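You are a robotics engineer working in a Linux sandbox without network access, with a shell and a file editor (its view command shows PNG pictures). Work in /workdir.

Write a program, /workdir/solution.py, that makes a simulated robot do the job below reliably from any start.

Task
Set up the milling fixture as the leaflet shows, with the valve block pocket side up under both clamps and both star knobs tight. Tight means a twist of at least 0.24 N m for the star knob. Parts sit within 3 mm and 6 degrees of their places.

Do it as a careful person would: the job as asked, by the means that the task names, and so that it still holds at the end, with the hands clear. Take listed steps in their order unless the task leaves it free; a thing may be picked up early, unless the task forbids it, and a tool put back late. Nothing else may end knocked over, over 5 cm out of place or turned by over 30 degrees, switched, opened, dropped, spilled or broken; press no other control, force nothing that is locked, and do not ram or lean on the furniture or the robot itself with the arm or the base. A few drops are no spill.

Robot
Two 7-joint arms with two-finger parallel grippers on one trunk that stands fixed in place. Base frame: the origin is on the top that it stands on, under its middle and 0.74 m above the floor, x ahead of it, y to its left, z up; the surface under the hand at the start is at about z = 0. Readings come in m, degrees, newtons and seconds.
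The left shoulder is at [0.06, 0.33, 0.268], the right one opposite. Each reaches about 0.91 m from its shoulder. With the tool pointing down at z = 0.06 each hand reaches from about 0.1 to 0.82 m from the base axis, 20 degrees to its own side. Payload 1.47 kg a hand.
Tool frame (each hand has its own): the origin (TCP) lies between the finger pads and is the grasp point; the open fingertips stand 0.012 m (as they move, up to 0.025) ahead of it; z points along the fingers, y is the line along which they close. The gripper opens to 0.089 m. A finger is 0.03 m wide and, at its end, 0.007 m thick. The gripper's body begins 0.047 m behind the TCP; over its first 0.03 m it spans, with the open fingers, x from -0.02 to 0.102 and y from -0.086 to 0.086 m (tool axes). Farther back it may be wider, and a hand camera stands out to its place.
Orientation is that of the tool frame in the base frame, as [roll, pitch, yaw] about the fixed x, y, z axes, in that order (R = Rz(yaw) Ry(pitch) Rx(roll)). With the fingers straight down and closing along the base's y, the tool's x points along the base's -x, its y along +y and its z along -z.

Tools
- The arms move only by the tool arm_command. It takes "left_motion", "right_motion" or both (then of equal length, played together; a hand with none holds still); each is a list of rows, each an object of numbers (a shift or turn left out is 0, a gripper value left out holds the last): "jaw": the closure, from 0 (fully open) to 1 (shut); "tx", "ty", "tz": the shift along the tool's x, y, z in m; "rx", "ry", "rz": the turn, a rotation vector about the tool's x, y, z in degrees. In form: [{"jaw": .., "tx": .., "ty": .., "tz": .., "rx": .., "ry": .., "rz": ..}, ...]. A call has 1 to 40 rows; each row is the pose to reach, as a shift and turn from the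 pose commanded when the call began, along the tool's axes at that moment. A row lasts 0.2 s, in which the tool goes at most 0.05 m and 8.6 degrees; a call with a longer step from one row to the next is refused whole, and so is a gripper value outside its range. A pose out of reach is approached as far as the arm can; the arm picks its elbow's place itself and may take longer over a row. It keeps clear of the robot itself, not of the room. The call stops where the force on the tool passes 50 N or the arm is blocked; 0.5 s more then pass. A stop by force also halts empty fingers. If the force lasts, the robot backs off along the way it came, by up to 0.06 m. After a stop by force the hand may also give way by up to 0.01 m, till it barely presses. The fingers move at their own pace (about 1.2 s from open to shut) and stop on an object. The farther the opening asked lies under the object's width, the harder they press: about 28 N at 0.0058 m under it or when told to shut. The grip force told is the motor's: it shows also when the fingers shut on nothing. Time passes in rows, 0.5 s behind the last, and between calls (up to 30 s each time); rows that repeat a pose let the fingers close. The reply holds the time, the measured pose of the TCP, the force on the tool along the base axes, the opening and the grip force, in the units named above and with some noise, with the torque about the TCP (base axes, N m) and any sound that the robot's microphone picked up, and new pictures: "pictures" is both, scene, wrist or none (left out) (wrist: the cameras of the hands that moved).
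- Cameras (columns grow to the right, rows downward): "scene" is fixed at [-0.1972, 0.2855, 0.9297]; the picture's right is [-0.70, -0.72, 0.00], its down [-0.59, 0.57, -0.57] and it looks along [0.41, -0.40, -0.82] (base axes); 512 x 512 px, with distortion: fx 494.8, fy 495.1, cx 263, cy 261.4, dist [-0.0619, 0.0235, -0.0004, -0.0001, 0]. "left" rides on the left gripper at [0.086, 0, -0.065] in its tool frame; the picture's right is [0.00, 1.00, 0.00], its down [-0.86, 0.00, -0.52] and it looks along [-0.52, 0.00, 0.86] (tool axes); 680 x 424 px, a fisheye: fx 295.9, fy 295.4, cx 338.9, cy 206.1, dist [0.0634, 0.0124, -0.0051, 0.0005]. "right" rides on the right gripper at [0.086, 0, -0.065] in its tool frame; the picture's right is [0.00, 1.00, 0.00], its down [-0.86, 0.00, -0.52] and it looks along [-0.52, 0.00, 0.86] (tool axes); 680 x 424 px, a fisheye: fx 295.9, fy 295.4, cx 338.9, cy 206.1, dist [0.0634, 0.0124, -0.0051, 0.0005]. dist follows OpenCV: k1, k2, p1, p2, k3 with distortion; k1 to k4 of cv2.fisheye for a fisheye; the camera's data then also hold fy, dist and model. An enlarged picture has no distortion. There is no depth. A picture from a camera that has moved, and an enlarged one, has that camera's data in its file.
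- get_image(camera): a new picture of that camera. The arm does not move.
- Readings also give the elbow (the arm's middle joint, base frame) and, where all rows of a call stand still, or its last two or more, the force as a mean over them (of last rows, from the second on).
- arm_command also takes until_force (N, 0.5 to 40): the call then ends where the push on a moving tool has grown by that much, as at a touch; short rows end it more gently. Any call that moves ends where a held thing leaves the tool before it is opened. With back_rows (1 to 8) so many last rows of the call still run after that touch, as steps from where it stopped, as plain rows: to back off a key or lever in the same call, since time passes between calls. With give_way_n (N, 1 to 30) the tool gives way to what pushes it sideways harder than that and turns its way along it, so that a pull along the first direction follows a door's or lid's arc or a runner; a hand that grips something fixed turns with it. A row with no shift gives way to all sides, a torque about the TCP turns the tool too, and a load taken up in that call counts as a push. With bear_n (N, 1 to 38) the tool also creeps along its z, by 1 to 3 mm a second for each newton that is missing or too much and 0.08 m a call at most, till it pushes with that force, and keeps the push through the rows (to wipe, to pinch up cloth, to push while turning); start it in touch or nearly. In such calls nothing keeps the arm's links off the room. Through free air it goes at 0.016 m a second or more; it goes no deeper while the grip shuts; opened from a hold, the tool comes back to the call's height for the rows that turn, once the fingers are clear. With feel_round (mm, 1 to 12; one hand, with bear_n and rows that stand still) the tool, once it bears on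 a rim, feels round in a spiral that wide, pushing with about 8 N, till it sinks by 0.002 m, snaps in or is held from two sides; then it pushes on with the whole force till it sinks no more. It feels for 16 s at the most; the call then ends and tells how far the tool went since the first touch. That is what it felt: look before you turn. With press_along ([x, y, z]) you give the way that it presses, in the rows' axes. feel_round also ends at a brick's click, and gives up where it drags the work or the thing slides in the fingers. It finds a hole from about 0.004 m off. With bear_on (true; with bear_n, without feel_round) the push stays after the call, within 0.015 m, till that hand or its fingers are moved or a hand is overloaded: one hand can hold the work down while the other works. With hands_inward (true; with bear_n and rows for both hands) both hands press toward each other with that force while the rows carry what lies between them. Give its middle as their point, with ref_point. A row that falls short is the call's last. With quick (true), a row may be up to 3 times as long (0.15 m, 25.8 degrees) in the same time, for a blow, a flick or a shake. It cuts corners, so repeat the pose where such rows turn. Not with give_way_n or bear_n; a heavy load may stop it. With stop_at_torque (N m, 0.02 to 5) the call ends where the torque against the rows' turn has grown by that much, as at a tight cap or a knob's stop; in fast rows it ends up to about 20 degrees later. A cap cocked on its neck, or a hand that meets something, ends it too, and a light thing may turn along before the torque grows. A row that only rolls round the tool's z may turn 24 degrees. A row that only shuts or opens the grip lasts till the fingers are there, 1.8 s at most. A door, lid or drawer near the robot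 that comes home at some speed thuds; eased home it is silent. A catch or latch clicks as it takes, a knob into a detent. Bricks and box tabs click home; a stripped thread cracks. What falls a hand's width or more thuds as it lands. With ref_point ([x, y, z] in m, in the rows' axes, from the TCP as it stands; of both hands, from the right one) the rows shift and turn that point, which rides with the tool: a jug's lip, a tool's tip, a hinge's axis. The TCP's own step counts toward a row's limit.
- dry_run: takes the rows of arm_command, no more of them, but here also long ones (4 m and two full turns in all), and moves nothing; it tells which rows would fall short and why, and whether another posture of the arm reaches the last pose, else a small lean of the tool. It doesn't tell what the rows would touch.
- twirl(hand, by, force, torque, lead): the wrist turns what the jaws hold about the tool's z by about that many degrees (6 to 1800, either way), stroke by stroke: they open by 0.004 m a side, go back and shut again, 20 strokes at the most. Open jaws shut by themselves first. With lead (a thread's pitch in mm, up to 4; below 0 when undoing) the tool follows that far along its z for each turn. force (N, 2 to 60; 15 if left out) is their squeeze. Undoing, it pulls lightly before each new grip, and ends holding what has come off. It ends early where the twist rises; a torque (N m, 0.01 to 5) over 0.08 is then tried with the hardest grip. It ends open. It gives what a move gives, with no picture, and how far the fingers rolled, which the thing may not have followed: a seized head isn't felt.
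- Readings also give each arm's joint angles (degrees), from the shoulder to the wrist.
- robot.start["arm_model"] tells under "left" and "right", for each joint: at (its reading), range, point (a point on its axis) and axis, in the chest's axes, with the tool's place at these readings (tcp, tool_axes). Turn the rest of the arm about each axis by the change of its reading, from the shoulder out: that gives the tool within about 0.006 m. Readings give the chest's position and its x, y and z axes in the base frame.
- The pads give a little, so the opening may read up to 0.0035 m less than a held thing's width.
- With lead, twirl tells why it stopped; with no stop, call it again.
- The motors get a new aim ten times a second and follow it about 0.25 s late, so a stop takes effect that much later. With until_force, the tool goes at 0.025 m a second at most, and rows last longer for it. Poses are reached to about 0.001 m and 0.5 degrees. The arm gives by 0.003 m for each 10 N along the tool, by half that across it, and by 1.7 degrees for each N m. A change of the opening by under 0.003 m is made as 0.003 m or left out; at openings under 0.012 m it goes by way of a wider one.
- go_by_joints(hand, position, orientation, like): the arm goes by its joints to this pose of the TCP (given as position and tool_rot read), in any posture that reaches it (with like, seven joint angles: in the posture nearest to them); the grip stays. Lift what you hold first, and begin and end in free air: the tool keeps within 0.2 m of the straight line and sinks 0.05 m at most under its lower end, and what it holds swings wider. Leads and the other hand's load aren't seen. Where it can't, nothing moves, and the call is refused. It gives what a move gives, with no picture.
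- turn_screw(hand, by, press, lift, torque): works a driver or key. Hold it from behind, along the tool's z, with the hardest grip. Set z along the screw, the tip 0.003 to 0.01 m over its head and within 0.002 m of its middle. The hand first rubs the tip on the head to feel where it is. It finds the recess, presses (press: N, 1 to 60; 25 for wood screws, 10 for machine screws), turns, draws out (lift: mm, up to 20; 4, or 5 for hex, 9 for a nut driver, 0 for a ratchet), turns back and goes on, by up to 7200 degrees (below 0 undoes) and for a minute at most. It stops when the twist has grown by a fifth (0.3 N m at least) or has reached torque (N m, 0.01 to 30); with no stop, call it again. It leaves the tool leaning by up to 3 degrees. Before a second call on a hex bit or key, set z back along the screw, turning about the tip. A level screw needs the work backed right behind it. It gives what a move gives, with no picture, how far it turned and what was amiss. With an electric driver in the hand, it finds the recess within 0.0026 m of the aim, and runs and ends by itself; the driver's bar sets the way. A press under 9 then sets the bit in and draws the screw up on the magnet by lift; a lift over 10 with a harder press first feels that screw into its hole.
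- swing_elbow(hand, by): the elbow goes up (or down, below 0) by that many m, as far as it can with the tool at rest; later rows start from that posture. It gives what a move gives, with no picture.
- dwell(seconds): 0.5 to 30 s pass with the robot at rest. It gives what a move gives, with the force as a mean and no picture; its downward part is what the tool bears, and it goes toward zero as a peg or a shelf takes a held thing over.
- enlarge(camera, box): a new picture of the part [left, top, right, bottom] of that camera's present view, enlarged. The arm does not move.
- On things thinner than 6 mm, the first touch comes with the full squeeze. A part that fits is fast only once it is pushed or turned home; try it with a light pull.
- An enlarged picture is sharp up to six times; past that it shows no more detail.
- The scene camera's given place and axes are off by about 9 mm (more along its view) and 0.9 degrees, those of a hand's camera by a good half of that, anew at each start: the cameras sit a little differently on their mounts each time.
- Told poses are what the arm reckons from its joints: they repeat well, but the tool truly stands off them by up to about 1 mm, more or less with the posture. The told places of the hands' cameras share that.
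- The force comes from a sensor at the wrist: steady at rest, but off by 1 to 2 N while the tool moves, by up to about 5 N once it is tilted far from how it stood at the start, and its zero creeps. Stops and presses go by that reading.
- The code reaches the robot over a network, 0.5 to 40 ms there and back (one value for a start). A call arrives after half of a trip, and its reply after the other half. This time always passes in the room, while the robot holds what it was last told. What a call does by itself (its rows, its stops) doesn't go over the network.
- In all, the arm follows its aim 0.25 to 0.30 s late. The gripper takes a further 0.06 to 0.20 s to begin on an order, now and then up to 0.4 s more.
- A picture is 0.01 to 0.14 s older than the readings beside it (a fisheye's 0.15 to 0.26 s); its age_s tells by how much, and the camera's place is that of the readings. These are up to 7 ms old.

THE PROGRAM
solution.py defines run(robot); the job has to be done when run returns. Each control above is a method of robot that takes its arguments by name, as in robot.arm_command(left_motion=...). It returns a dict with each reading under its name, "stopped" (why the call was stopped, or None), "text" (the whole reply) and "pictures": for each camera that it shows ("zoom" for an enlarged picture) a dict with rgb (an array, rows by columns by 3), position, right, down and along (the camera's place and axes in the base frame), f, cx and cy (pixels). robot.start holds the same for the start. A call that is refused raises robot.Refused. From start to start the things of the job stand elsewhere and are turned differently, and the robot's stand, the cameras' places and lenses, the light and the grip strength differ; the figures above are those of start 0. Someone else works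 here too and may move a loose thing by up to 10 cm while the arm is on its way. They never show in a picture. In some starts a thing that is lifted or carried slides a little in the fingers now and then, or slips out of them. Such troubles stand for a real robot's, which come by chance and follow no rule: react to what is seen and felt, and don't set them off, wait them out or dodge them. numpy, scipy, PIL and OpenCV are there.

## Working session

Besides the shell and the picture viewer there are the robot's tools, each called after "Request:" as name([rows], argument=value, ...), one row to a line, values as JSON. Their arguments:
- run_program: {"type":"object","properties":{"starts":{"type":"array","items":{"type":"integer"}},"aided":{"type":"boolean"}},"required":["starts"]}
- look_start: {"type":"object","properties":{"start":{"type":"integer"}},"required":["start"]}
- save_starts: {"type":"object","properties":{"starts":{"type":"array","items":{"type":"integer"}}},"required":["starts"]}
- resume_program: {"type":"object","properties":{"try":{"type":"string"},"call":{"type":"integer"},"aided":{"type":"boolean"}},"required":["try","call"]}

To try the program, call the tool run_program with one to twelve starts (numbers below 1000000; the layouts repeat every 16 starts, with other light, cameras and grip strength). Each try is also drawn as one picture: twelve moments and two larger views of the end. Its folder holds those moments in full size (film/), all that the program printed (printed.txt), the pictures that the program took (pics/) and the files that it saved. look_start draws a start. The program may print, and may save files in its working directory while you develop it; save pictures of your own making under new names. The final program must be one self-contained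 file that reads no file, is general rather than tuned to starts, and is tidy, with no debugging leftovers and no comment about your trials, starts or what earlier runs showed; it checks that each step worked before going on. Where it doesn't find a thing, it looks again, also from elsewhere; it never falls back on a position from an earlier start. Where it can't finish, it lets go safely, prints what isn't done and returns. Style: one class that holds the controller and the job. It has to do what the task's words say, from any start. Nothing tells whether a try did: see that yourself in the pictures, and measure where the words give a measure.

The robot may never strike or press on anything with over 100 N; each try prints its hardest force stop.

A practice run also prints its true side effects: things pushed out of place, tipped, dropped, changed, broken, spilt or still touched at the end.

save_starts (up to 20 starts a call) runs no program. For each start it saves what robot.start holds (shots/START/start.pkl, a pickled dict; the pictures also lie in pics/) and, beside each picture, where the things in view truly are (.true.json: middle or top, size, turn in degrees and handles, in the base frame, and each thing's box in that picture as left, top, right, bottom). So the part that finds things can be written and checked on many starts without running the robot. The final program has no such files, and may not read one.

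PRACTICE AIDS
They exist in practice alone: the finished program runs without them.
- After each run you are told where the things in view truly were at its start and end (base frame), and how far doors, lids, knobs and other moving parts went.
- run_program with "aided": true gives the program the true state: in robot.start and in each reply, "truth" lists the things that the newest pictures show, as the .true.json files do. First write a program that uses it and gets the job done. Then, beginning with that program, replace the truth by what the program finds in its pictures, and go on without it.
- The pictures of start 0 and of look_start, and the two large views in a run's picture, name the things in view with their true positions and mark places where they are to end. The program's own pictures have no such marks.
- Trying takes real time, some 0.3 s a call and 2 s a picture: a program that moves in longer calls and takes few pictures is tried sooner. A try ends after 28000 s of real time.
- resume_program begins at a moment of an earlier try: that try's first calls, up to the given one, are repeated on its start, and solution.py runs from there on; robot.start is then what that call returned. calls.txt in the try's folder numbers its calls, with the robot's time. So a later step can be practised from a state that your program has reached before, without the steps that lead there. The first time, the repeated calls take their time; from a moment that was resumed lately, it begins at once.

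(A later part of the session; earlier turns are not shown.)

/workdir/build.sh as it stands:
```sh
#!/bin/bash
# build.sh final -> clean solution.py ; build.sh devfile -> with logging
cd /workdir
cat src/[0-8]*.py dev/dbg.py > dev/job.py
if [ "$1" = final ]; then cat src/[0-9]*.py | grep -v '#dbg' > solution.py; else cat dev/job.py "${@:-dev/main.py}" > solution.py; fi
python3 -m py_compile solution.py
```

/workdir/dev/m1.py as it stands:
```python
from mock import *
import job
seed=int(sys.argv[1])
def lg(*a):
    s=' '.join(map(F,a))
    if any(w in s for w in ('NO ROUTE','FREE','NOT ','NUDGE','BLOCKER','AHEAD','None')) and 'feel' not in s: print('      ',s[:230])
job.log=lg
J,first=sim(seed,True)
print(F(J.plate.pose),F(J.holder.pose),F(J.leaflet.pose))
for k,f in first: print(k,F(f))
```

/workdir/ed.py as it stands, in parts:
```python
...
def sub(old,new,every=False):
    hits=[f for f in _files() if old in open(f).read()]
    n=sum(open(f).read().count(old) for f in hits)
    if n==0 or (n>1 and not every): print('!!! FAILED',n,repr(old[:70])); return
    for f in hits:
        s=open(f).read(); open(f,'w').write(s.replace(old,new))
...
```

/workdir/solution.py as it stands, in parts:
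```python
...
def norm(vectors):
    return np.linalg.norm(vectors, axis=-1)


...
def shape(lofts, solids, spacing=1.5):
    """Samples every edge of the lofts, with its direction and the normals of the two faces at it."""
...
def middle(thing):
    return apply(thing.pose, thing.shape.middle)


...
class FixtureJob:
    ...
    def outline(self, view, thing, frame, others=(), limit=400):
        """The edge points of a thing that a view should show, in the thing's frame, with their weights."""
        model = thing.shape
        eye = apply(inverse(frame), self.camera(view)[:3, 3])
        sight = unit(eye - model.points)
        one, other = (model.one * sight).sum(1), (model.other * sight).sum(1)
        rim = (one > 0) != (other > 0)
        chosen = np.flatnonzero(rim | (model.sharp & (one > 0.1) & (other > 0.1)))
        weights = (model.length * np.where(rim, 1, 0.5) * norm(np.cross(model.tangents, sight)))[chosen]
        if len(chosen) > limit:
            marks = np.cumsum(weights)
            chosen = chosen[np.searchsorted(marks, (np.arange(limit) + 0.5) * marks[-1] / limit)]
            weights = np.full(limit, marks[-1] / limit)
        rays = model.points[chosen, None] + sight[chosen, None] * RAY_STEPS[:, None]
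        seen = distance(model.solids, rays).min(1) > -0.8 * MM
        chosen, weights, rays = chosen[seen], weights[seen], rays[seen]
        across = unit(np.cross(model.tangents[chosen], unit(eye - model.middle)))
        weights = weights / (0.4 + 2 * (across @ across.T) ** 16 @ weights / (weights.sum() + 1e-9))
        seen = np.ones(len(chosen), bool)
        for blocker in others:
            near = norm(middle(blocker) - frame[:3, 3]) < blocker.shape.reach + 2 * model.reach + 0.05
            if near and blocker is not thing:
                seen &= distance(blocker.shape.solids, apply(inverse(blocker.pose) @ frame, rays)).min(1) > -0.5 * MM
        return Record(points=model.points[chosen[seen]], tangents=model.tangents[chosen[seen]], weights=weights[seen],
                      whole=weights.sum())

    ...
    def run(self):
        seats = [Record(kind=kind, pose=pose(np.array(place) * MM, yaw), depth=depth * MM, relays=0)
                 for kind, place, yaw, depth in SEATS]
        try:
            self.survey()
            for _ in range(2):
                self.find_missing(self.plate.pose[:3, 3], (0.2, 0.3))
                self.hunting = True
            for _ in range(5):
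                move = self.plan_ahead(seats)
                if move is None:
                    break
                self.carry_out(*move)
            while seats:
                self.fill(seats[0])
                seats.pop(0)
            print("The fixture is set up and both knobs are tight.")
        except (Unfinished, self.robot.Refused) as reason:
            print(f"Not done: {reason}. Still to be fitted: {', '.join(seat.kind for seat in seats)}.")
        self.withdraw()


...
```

```bash
cd /workdir; head -c 200 src/10_init.py | cat -A | head -3; sed -i '1{/^$/d}' src/60_handle.py; sed -i '1s/^/\n/' src/10_init.py; cat > tmp/e.py <<'EOF'
from ed import *
sub('''            near = norm(middle(blocker) - frame[:3, 3]) < blocker.shape.reach + 2 * model.reach + 0.05
            if near and blocker is not thing:''','''            near = blocker.shape.reach + 2 * model.reach + 0.05
            if blocker is not thing and norm(middle(blocker) - frame[:3, 3]) < near:''')
sub('''        except (Unfinished, self.robot.Refused) as reason:''','''        except (Unfinished, ValueError, self.robot.Refused) as reason:''')
EOF
PYTHONPATH=. python3 tmp/e.py; ./build.sh final; python3 - <<'EOF'
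import re
s=open('/workdir/solution.py').read()
print([s[:m.start()].count('\n')+1 for m in re.finditer(r'\n\n\n\n',s)], [s[:m.start()].count('\n')+1 for m in re.finditer(r'\n\n\n    ',s)], [l for l in s.split('\n') if l!=l.rstrip()])
EOF
sed -n 170,425p solution.py
```

```text
# Joint angles that are comfortable, and those beyond which no pose is planned.$
EASY_JOINTS = np.array([[-100.0, -55, -1, 50, -70, 35, -125], [100, 60, 1, 155, 70, 130, 125]])$
SAFE_JOINTS = np.array([[] [] []
    hull = np.concatenate(corners)
    skin = box_points(np.c_[hull.min(0), hull.max(0)] / MM, 7)
    skin = np.r_[hull, skin[distance(solids, skin) < MM]]
    return Record(points=(start + share[:, None] * (end - start)) * MM, tangents=unit(end - start),
                  one=one, other=other, sharp=(one * other).sum(1) < 0.85, length=(length / count)[index],
                  solids=solids, corners=corners, hull=hull, skin=skin, middle=(hull.min(0) + hull.max(0)) / 2,
                  reach=norm(hull.max(0) - hull.min(0)) / 2)


def distance(solids, points):
    """Signed distance from points (in the solids' frame) to the nearest of the solids."""
    result = np.inf
    for x, y, half_x, half_y, radius, bottom, top in solids:
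        a, b = np.abs(points[..., 0] - x) - half_x, np.abs(points[..., 1] - y) - half_y
        flat = np.hypot(np.maximum(a, 0), np.maximum(b, 0)) + np.minimum(np.maximum(a, b), 0) - radius
        tall = np.maximum(bottom - points[..., 2], points[..., 2] - top)
        result = np.minimum(result, np.hypot(np.maximum(flat, 0), np.maximum(tall, 0))
                            + np.minimum(np.maximum(flat, tall), 0))
    return result


def pin_shape(radius):
    return shape([lathe((0.1, 0), (radius - 1.2, 0), (radius, 1.2), (radius, 44.8), (radius - 1.2, 46), (0.1, 46))],
                 [cylinder(radius, 0, 46)])


PLATE_TOP = 30
PLATE_HOLES = ((0, -56, 6), (54, 18, 6), (54, -18, 6), (-54, 0, 6), (-26, 12, 5.2), (24, 12, 7.3),
               (116, 0, 6), (-116, 0, 6))
PLATE_SCREWS = ((122, 58), (122, -58), (-122, 58), (-122, -58))
PLATE_MARKS = np.array([(x, y, PLATE_TOP, r) for x, y, r in PLATE_HOLES]
                       + [(x, y, PLATE_TOP + 1, 6.3) for x, y in PLATE_SCREWS]) * MM
STUDS = ((84, 0), (-84, 0))
STUD_TOP = 92.5
HOLDER_TOP = 20
PEG_TOP = 29
HOLDER_FLOOR = 6
HOLDER_PEGS = ((-78, 58), (-26, 58))
HOLDER_HOLES = tuple((x, y) for y in (0, -58) for x in (-78, -26, 26, 78))
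SPIGOT = ((0.1, 0), (4, 0), (5, 1), (5, 13))
STAR = ((15.2, 14.6), (17.8, 17.2), (17.8, 25.2), (16, 28.1))
SPHERE = tuple((9 * np.sin(a), 46 - 9 * np.cos(a)) for a in np.linspace(0.46, 3.13, 13))

SHAPES = {
    "plate": shape([prism(rounded(140, 75, 8), 8, PLATE_TOP, 1)]
                   + [np.r_[bore(x, y, r, PLATE_TOP), [ring(r - 1, PLATE_TOP - 2, (x, y))]] for x, y, r in PLATE_HOLES]
                   + [lathe((4, PLATE_TOP), (4, STUD_TOP - 1), (3, STUD_TOP), (0.1, STUD_TOP), at=at) for at in STUDS],
                   [box(140, 75, 0, PLATE_TOP, radius=8)] + [cylinder(4, PLATE_TOP, STUD_TOP, at) for at in STUDS]
                   + [cylinder(6.5, PLATE_TOP, PLATE_TOP + 1, at) for at in PLATE_SCREWS], 4),
    "holder": shape([prism(rounded(103, 83, 6), 0, HOLDER_TOP, 1)]
                    + [bore(x, y, 5.9, HOLDER_TOP) for x, y in HOLDER_HOLES],
                    [box(103, 83, 0, HOLDER_TOP, radius=6)] + [cylinder(7.5, 0, PEG_TOP, at) for at in HOLDER_PEGS], 4),
    "leaflet": shape([prism([(0, -210), (297, -210), (297, 210), (0, 210)], -1, 0, 0.01)],
                     [box(152, 212, -50, 0, at=(146, 0)), box(8, 212, -10, 7), box(85, 212, -120, 0, at=(145, 0)),
                      box(35, 212, -170, 0, at=(115, 0))], 6),
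    "button": shape([lathe(*SPIGOT, (7.5, 13), (8, 13.5), (8, 24), (7, 25), (0.1, 25))],
                    [cylinder(5, 0, 13), cylinder(8, 13, 25)]),
    "thick pin": pin_shape(6),
    "thin pin": pin_shape(4),
    "post": shape([lathe(*SPIGOT, (9.5, 13), (10, 13.5), (10, 48.3), (9.3, 49), (4, 49), (4, 54.5), (2.5, 56),
                         (0.1, 56))], [cylinder(5, 0, 13), cylinder(10, 13, 49), cylinder(4, 49, 56)]),
    "ball": shape([lathe(*SPIGOT, (8.5, 13), (9, 13.5), (9, 25), (7, 27), (4, 27), *SPHERE)],
                  [cylinder(5, 0, 13), cylinder(9, 13, 26), cylinder(4, 26, 40), cylinder(6, 39, 55),
                   cylinder(9, 43, 49)]),
    "washer": shape([lathe((4.3, 3), (4.3, 1), (5.3, 0), (11.2, 0), (12, 0.8), (12, 5.2), (11.2, 6), (5.3, 6),
                           (4.3, 5), (4.3, 3))], [cylinder(12, 0, 6)]),
    "knob": shape([np.array([ring(0.1, 0), ring(4.5, 0), ring(8.3, 0), ring(8.8, 0.5), ring(8.8, 14.6),
                             *(ring(r, z, lobes=1.87) for r, z in STAR), ring(0.1, 28.1)])],
                  [cylinder(9, 0, 14), cylinder(17.5, 14, 28)]),
    "clamp": shape([prism([(38, -7), (38, 7), (24, 14), (-38, 14), (-38, -14), (24, -14)], 0, 12, 0.6),
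                    *through_bore(-26, 0, 5.3, 12), *through_bore(6, 0, 5.3, 12)],
                   [box(32, 14, 0, 12, at=(-6, 0)), box(38, 7, 0, 12)], 2),
    "block": shape([prism(rounded(65, 28, 3), 0, 24, 0.8), bore(0, -9, 14, 24), *through_bore(24, 12, 7.3, 24),
                    *through_bore(-26, 12, 5.3, 24)], [box(65, 28, 0, 24, radius=3)], 3),
    "column": shape([], [cylinder(64, 0, 12), cylinder(56, 0, 215), cylinder(66, 205, 335)]),
    "mast": shape([], [cylinder(51, 0, 65), cylinder(44, 65, 120), box(97, 30, 80, 106, at=(-20, 0)),
                       box(85, 30, 100, 145, at=(-32, 0)), box(45, 22, 145, 700, at=(-45, 0))]),
    # Guards are the spaces round the robot's body that it keeps its own hands out of.
    "column guard": shape([], [cylinder(65, 0, 13), cylinder(58, 0, 40), cylinder(67, 30, 110, at=(18, 0)),
                               cylinder(69, 100, 215, at=(1, 0)), cylinder(82, 190, 335)]),
    "mast guard": shape([], [cylinder(66, 0, 120), box(100, 35, 75, 110, at=(-20, 0), radius=8),
                             box(100, 45, 85, 160, at=(-32, 0), radius=15),
                             box(60, 37, 145, 700, at=(-45, 0), radius=15)]),
    **{f"{hand} arm guard": shape([], [box(82, 111, 190, 500, at=(0, 38 * side), radius=56),
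                                       box(330, 100, 400, 720, at=(250, 0), radius=60)])
       for hand, side in zip(HANDS, (-1, 1))},
}

# The tilts at which each part rests on a level top, the angle after which it repeats about its own axis,
# the parts that are not grey, those that are the same upside down, and those that go on the studs.
RESTS = {"button": (0, 90, 180), "thick pin": (0, 90), "thin pin": (0, 90), "post": (0, 90, 180), "ball": (0, 90),
         "washer": (0, 90), "knob": (0, 61, 90, 180), "clamp": (0,), "block": (0, 180)}
PERIODS = {"knob": 60, "clamp": 360, "block": 360}
COLOURS = {"knob": "red", "button": "yellow"}
REVERSIBLE = ("thick pin", "thin pin", "washer", "clamp")
ON_STUDS = ("clamp", "washer", "knob")


# The job: the parts in the leaflet's order.  A seat has its pose on the plate (mm, yaw), and the depth
# over which the part slides into it.
SEATS = (("button", (54, 18, 17), 0, 13), ("button", (54, -18, 17), 0, 13), ("button", (-54, 0, 17), 0, 13),
         ("thick pin", (24, 12, 16), 0, 14), ("thin pin", (-26, 12, 16), 0, 14), ("block", (0, 0, 42), 0, 20),
         ("post", (116, 0, 17), 0, 13), ("post", (-116, 0, 17), 0, 13),
         ("clamp", (90, 0, 66), 180, STUD_TOP - 66), ("clamp", (-90, 0, 66), 0, STUD_TOP - 66),
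         ("washer", (84, 0, 78), 0, STUD_TOP - 78), ("washer", (-84, 0, 78), 0, STUD_TOP - 78),
         ("knob", (84, 0, 84), 0, STUD_TOP - 84), ("knob", (-84, 0, 84), 0, STUD_TOP - 84),
         ("ball", (0, -56, 17), 0, 13))


def grip(width, xs, zs, frame=np.eye(4), cost=0.0):
    """A way to take a part: the fingers close along the y of a frame in it, on the given lines and heights (mm)."""
    return Record(width=width * MM, frame=frame, cost=cost, touch=np.array([(x, 0, z) for x in xs for z in zs]) * MM)


def end_grips(length):
    return [grip(length, (-2, 0, 2), range(-2, 3), pose((0, 0, length * MM / 2), tilt=tilt - 90) @ pose(yaw=90), 2.5)
            for tilt in (0, 180)]


def face_grips(thickness, xs, zs):
    return [grip(thickness, xs, zs, pose((0, 0, thickness * MM / 2)) @ twist([0, 0, 0, roll, 0, 0]), 0.5)
            for roll in (np.pi / 2, -np.pi / 2)]


GRIPS = {
    "button": [grip(16, [0], range(14, 25)), grip(10, [0], range(1, 13), cost=0.8)] + end_grips(25),
    "thick pin": [grip(12, [0], range(2, 45))] + end_grips(46),
    "thin pin": [grip(8, [0], range(2, 45))] + end_grips(46),
    "post": [grip(20, [0], range(14, 49))] + end_grips(56),
    "ball": [grip(18, [0], [*range(14, 26), 45, 46, 47])] + end_grips(55),
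    "washer": [grip(24, [0], range(1, 6))],
    "knob": [grip(34.7, (-9, 9), range(17, 26)), grip(39.3, [0], range(17, 26), pose(yaw=30), 1.5)],
    "clamp": [grip(28, range(-37, 24, 4), range(1, 12)), grip(28, range(-23, 38, 4), range(1, 12), pose(yaw=180))]
             + [grip(76, (-6, 0, 6), range(1, 12), pose(yaw=yaw), 2.0) for yaw in (90, -90)]
             + face_grips(12, range(-24, 25, 4), range(-13, 14, 2)),
    "block": [grip(56, range(-60, 61, 5), range(1, 24, 2), pose(yaw=yaw)) for yaw in (0, 180)]
             + face_grips(24, range(-60, 61, 5), range(-26, 27, 4)),
}


def resting(kind, place, yaw, tilt, spin=0):
    """The pose of a part that is spun about its own axis and tilted, and rests with its middle over a place."""
    frame = pose(yaw=yaw, tilt=tilt) @ pose(yaw=spin + 30 * (kind == "knob" and tilt % 180 > 0))
    model = SHAPES[kind]
    foot = np.r_[apply(frame, model.middle)[:2], apply(frame, model.hull)[:, 2].min()]
    return shifted(frame, np.asarray(place) - foot)


def middle(thing):
    return apply(thing.pose, thing.shape.middle)


def overlap(one, other):
    """How deep two things reach into each other."""
    depths = []
    for a, b in ((one, other), (other, one)):
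        points = np.r_[a.shape.skin, a.shape.points[::7], [a.shape.middle]]
        depths.append(-distance(b.shape.solids, apply(inverse(b.pose) @ a.pose, points)).min())
    return max(depths)


# The gripper: fingertip travel, and the boxes (x, y and z ranges in the tool frame, mm) that make up the hand.
FULL_GAP = 0.089
PAD_HALF_WIDTH = 0.015
PAD_LENGTH = 0.040
HAND_BOXES = (((-26, 32), (-50, 50), (-80, -46)), ((-38, 38), (-50, 50), (-170, -80)),
              ((-60, -30), (-18, 18), (-122, -78)), ((70, 108), (-18, 18), (-100, -64)),
              ((30, 75), (-10, 10), (-128, -84)), ((-46, 46), (-46, 46), (-300, -170)))
HAND_SOLIDS = np.array([box(np.ptp(x) / 2, y[1], *z, at=(np.mean(x), 0)) for x, y, z in HAND_BOXES]) * MM


def fingertip(gap):
    """How far the fingertips stand ahead of the TCP at an opening."""
    return np.sqrt(0.055 ** 2 - (gap / 2 - 0.009) ** 2) - 0.0297


def finger_boxes(gap):
    tip, inner = fingertip(gap) / MM, gap / 2 / MM
    boxes = (((-15, 15), (inner, inner + 7), (tip - 9, tip)), ((-15, 15), (inner, inner + 12.5), (tip - 40, tip - 9)),
             ((-15, 15), (inner, inner + 17), (tip - 55, tip - 40)),
             ((-9, 9), (inner + 10, inner + 34), (tip - 75, tip - 50)),
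             ((-9, 9), (inner + 20, min(inner + 51, 86)), (tip - 90, tip - 60)))
    return [(x, (side * y[0], side * y[1]), z) for x, y, z in boxes for side in (1, -1)]


# Joint angles that are comfortable, and those beyond which no pose is planned.
EASY_JOINTS = np.array([[-100.0, -55, -1, 50, -70, 35, -125], [100, 60, 1, 155, 70, 130, 125]])
SAFE_JOINTS = np.array([[-160.0, -105, -2, 30, -125, 8, -168], [160, 100, 2, 183, 125, 170, 168]])

# The room.
BENCH_HALF_WIDTH = 0.67
WALL_BEHIND_PLATE = 0.42
LEAFLET_SLOPE = 62

# Moving and handling.
FINGER_HEIGHTS = np.array([0.3, 1.2, 4, 8, 14, 22, 32]) * MM
TRAVEL_ROOM = 0.025
CARRY_HEIGHT = 0.072
SWING_HEIGHT = 0.17
HOVER = 0.018
PULL_OUT = 0.028
PARK_AZIMUTH = 120
SEAT_TOLERANCE = 2.3 * MM
KNOB_TORQUE = 0.4
KNOB_PITCH = 1.25

# Seeing.
RAY_STEPS = np.array([2, 4, 6.5, 9, 12, 16, 20, 25, 30, 36, 43, 51, 60, 70]) * MM
LINK_BALL = 0.07 * unit(box_points(((-1, 1),) * 3, 1))
EDGE_TRUST = 0.2
LENS_FIELD = np.radians(61)
# Views of the plate for calibration: where along it to aim, from how far, and at what slant.
CALIBRATION_VIEWS = ((0, 0.40, 0), (0.08, 0.30, 25), (-0.08, 0.30, 25), (-0.07, 0.26, 5), (0.07, 0.26, 5),
                     (0, 0.36, 25), (0, 0.32, 10), (0, 0.44, 15))

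# Raised when the job cannot go on, and when a part has left the fingers.
Unfinished = RuntimeError
Slipped = InterruptedError


class FixtureJob:
    """The controller of the two arms, and the job that they do."""

    def __init__(self, robot):
        self.robot = robot
        self.state = start = robot.start
        self.arms = start["arm_model"]
        self.chest = pose(start["chest position"])
        self.chest[:3, :3] = np.array(start["chest axes"]).T
        self.bases = {hand: apply(self.chest, self.arms[hand]["point"][0]) * (1, 1, 0) for hand in HANDS}
        self.lenses = {hand: start["pictures"][hand] for hand in HANDS}
        self.mounts = {hand: inverse(self.tool(hand)) @ self.told_camera(self.lenses[hand]) for hand in HANDS}
        self.mount_errors = {hand: np.eye(4) for hand in HANDS}
        self.calibrated = set()
        self.hand_clouds = {}
        self.parked = set()
        self.held = None
        self.wary = self.hunting = False
        self.wall = 0.70
        self.body = [self.thing("mast", np.eye(4))] + [self.thing("column", pose(base)) for base in self.bases.values()]
        self.guards = [self.thing(thing.kind + " guard", thing.pose) for thing in self.body]
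        self.parked_arms = {hand: self.thing(f"{hand} arm guard", pose(base, PARK_AZIMUTH * np.sign(base[1])))
                            for hand, base in self.bases.items()}
        self.plate = self.holder = self.leaflet = None
        self.plates = {}
        self.bench_colours = {}
        self.parts = []
        self.doubts = []
        self.failures = []
        self.phantoms = []

    @staticmethod
    def thing(kind, frame):
        return Record(kind=kind, shape=SHAPES[kind], pose=frame, seated=False, stowed=False, leaning=False, merit=0.0)

    # ------------------------------------------------------------------------------------ arm model
```

```bash
cd /workdir; export OMP_NUM_THREADS=1 OPENBLAS_NUM_THREADS=1; ./build.sh final; cd dev; cat post.py | head -40; sed -n 1,40p hunt.py; python3 m1.py 35 > ../tmp/b35.txt 2>&1 & python3 m1.py 22 > ../tmp/b22.txt 2>&1; wait; diff ../tmp/a35.txt ../tmp/b35.txt; diff ../tmp/a22.txt ../tmp/b22.txt
```

```text
from viz import *
import job
F=job._f
def reload(d):
    V,state=pickle.load(open(f'/workdir/runs/{d}/job.pkl','rb'))
    J=FixtureJob.__new__(FixtureJob); vars(J).update(state)
    for k,d in (("body",[]),("guards",[]),("parked_arms",{})): vars(J).setdefault(k,d)
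    for t in J.body+J.guards+list(J.parked_arms.values())+[J.plate,J.holder,J.leaflet]+J.parts+([J.held.part] if J.held else []):
        if t is not None: t.shape=SHAPES.get(t.kind)
    J.hand_clouds={}
    for k in ('wary','hunting'): vars(J).setdefault(k,False)
    for t in J.parts+[p for v in V for p in v.parts]+[J.plate,J.holder]: vars(t).setdefault('leaning',False)
    for v in V:
        v.lens['rgb']=cv2.imdecode(v.lens['rgb'],1)
        for p in v.parts+([v.held.part] if v.held else []): p.shape=SHAPES[p.kind]
    return J,V
def seats(): return [Record(kind=kind, pose=pose(np.array(place) * MM, yaw), depth=depth * MM, relays=0) for kind, place, yaw, depth in SEATS]
def desc(pl):
    return None if pl is None else f"{pl.hand} c={pl.cost:.2f} w={pl.width*1000:.0f} pick {F(pl.pick.tool)} {pl.pick.cost:.1f} o={pl.pick.opening*1000:.0f} place {F(pl.place.tool)} {pl.place.cost:.1f}"
from post import *
import re,glob
def cases(run):
    L=open(f'/workdir/runs/{run}/log.txt').read().split('\n')
    for i,l in enumerate(L):
        if 'SLIPPED' not in l: continue
        kind=[m.group(1) for m in (re.match(r'[\d.]+ ([a-z ]+) <',x) for x in L[:i]) if m][-1]
        steps=[];aim=None;mode=None;truth=None;last=None
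        for j in range(i+1,len(L)):
            x=L[j]
            if x.startswith('tile'): mode='tile'; aim=None
            elif x.startswith('inspect'): mode='inspect'; aim=np.array([float(t) for t in re.findall(r'-?[\d.]+',x)])
            elif '[view' in x:
                last=int(x.split()[1])
                if mode: steps.append((last,aim))
                mode=None
            elif x.startswith('  grip'):
                truth=last; break
        if steps and truth: yield kind,steps,truth
def go(run):
    J,V=reload(run); J.hunting=True
    for kind,steps,t in cases(run):
        if t+1>=len(V) or not V[t+1].held or V[t+1].held.part.kind!=kind: continue
        true=V[t+1].held.part
        J.parts=[Record(**vars(p)) for p in V[steps[0][0]].parts]; J.doubts=[]; J.phantoms=[]; J.held=None
        res='MISS'; t0=time.process_time(); before=list(J.parts)
        for n,(k,aim) in enumerate(steps[:14]):
            J.holder.pose=V[k].holder
            d=aim is not None and J.doubts and min(J.doubts,key=lambda d:norm(d.place-aim))
            J.study(V[k],Record(**vars(d)) if d and norm(d.place-aim)<0.04 else None)
            new=[p for p in J.parts if not any(p is o for o in before)]
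            if any(p.kind==kind for p in new) and kind not in J.missing():
                p=[p for p in new if p.kind==kind][0]
                e=norm(middle(p)-middle(true))*1000; a=np.degrees(np.arccos(min(1,abs(p.pose[:3,2]@true.pose[:3,2]) if kind in REVERSIBLE else p.pose[:3,2]@true.pose[:3,2])))
                res=f"{'ok ' if e<4 and a<10 else 'BAD'} step {n}/{len(steps)-1} err {e:.1f} {a:.0f} score {p.match.score:.2f} merit {p.merit:.2f} lean {p.leaning}"; break
        print(run,kind,(middle(true)*1000).round(),true.pose[2,2].round(2),res,[p.kind for p in new if p.kind!=kind] or '',f'{time.process_time()-t0:.0f}s',flush=True)
        for v in V: v.cache={}
if __name__=='__main__':
    for run in sys.argv[1:]: go(run)
```

```bash
cd /workdir; export OMP_NUM_THREADS=1 OPENBLAS_NUM_THREADS=1; grep -cE "dbg|log\(|snap\(" solution.py; cp solution.py /tmp/final_034.py; rm -rf /tmp/src_034; cp -r src /tmp/src_034; cd dev; timeout 500 python3 hunt.py $(cd ../runs; ls -d 033_start*) 2>&1 | tail -20
```

```text
2
033_start46 thick pin [409. -26.   6.] -0.0 ok  step 1/1 err 1.8 0 score 0.71 merit 1.33 lean False  5s
033_start46 post [399. -84.  28.] 1.0 ok  step 1/1 err 0.4 0 score 0.82 merit 1.64 lean False  3s
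033_start46 clamp [376. 246.   6.] 1.0 ok  step 1/1 err 0.8 0 score 0.85 merit 1.64 lean True  12s
033_start55 button [390.  13.  13.] -1.0 ok  step 1/1 err 0.8 0 score 0.83 merit 1.67 lean False  2s
033_start55 ball [ 424. -339.    9.] -0.0 ok  step 3/3 err 0.2 0 score 0.70 merit 1.45 lean False  5s
033_start57 button [ 267. -111.   43.] 1.0 ok  step 1/1 err 0.6 0 score 0.77 merit 1.66 lean False  1s
033_start63 button [ 280. -108.   38.] -0.0 ok  step 1/3 err 2.6 2 score 0.52 merit 1.21 lean False  4s
033_start64 thick pin [ 365. -195.    6.] -0.0 ok  step 2/2 err 1.7 0 score 0.69 merit 1.34 lean False  5s
033_start76 post [ 471. -269.   10.] -0.0 BAD step 1/3 err 56.5 61 score 0.53 merit 1.10 lean False  7s
033_start76 post [426.  32.  10.] 0.0 ok  step 1/1 err 2.0 0 score 0.52 merit 1.10 lean False  6s
```

```bash
cd /workdir; grep -E "dbg|log\(|snap\(" solution.py; grep -n -A45 -m1 SLIPPED runs/033_start76/log.txt | grep -v guess | cut -c1-220
```

```text
            red, green, blue = cv2.split(np.log(view.lens["rgb"].astype(np.float32) + 16))
        part.merit = (part.match.score + 0.4 * cover + 0.04 * np.log(part.match.length + 1)
556:  SLIPPED 769.4 [ 0.4343 -0.317   0.1035]
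557-tile [ 0.4    -0.3315  0.    ] 1 {'post'}
558-      [view 82 ] 383 MB
559-  blob [ 0.4372 -0.309   0.025 ] 699 True False None
560-  blob [ 0.3181 -0.159   0.025 ] 86 False False None
561-  blob [ 0.3182 -0.1992  0.025 ] 53 True False None
562-  blob [ 0.3187 -0.1813  0.025 ] 21 True False None
563-inspect [ 0.4372 -0.309   0.025 ]
564-      [view 83 ] 383 MB
580-  blob [ 0.4408 -0.3101  0.025 ] 452 True True (post, 0, [ 0.4343 -0.3115  0.01  ], 0.5314, 1.102, False)
581-775.1 post <[ 406.3 -313.5   10. ] yaw 5.3 z [0.998 0.07  0.   ]> (right, RELAY, 2.647, <[ 431.3 -311.7   32.2] yaw 4.0 lean 0.0>, 0.032, <[-25.    0.   22.2] yaw 0.0 lean 90.0>)
582-      [view 84 ] 383 MB
583-  hover <[ 413.6 -314.6   10. ] yaw 14.2 z [0.974 0.226 0.   ]> [6.6041 3.2433 0.0044] {score=0.0698 share=1 length=199}
584-      [snap 31 ]
585-tile [ 0.42   -0.3115  0.    ] 1 {'post'}
586-      [view 85 ] 383 MB
587-  blob [ 0.4718 -0.2663  0.025 ] 909 True False None
588-  blob [ 0.3177 -0.1543  0.025 ] 176 False False None
589-  blob [ 0.2686 -0.1425  0.025 ] 23 True False None
590-inspect [ 0.4718 -0.2663  0.025 ]
591-      [view 86 ] 383 MB
```

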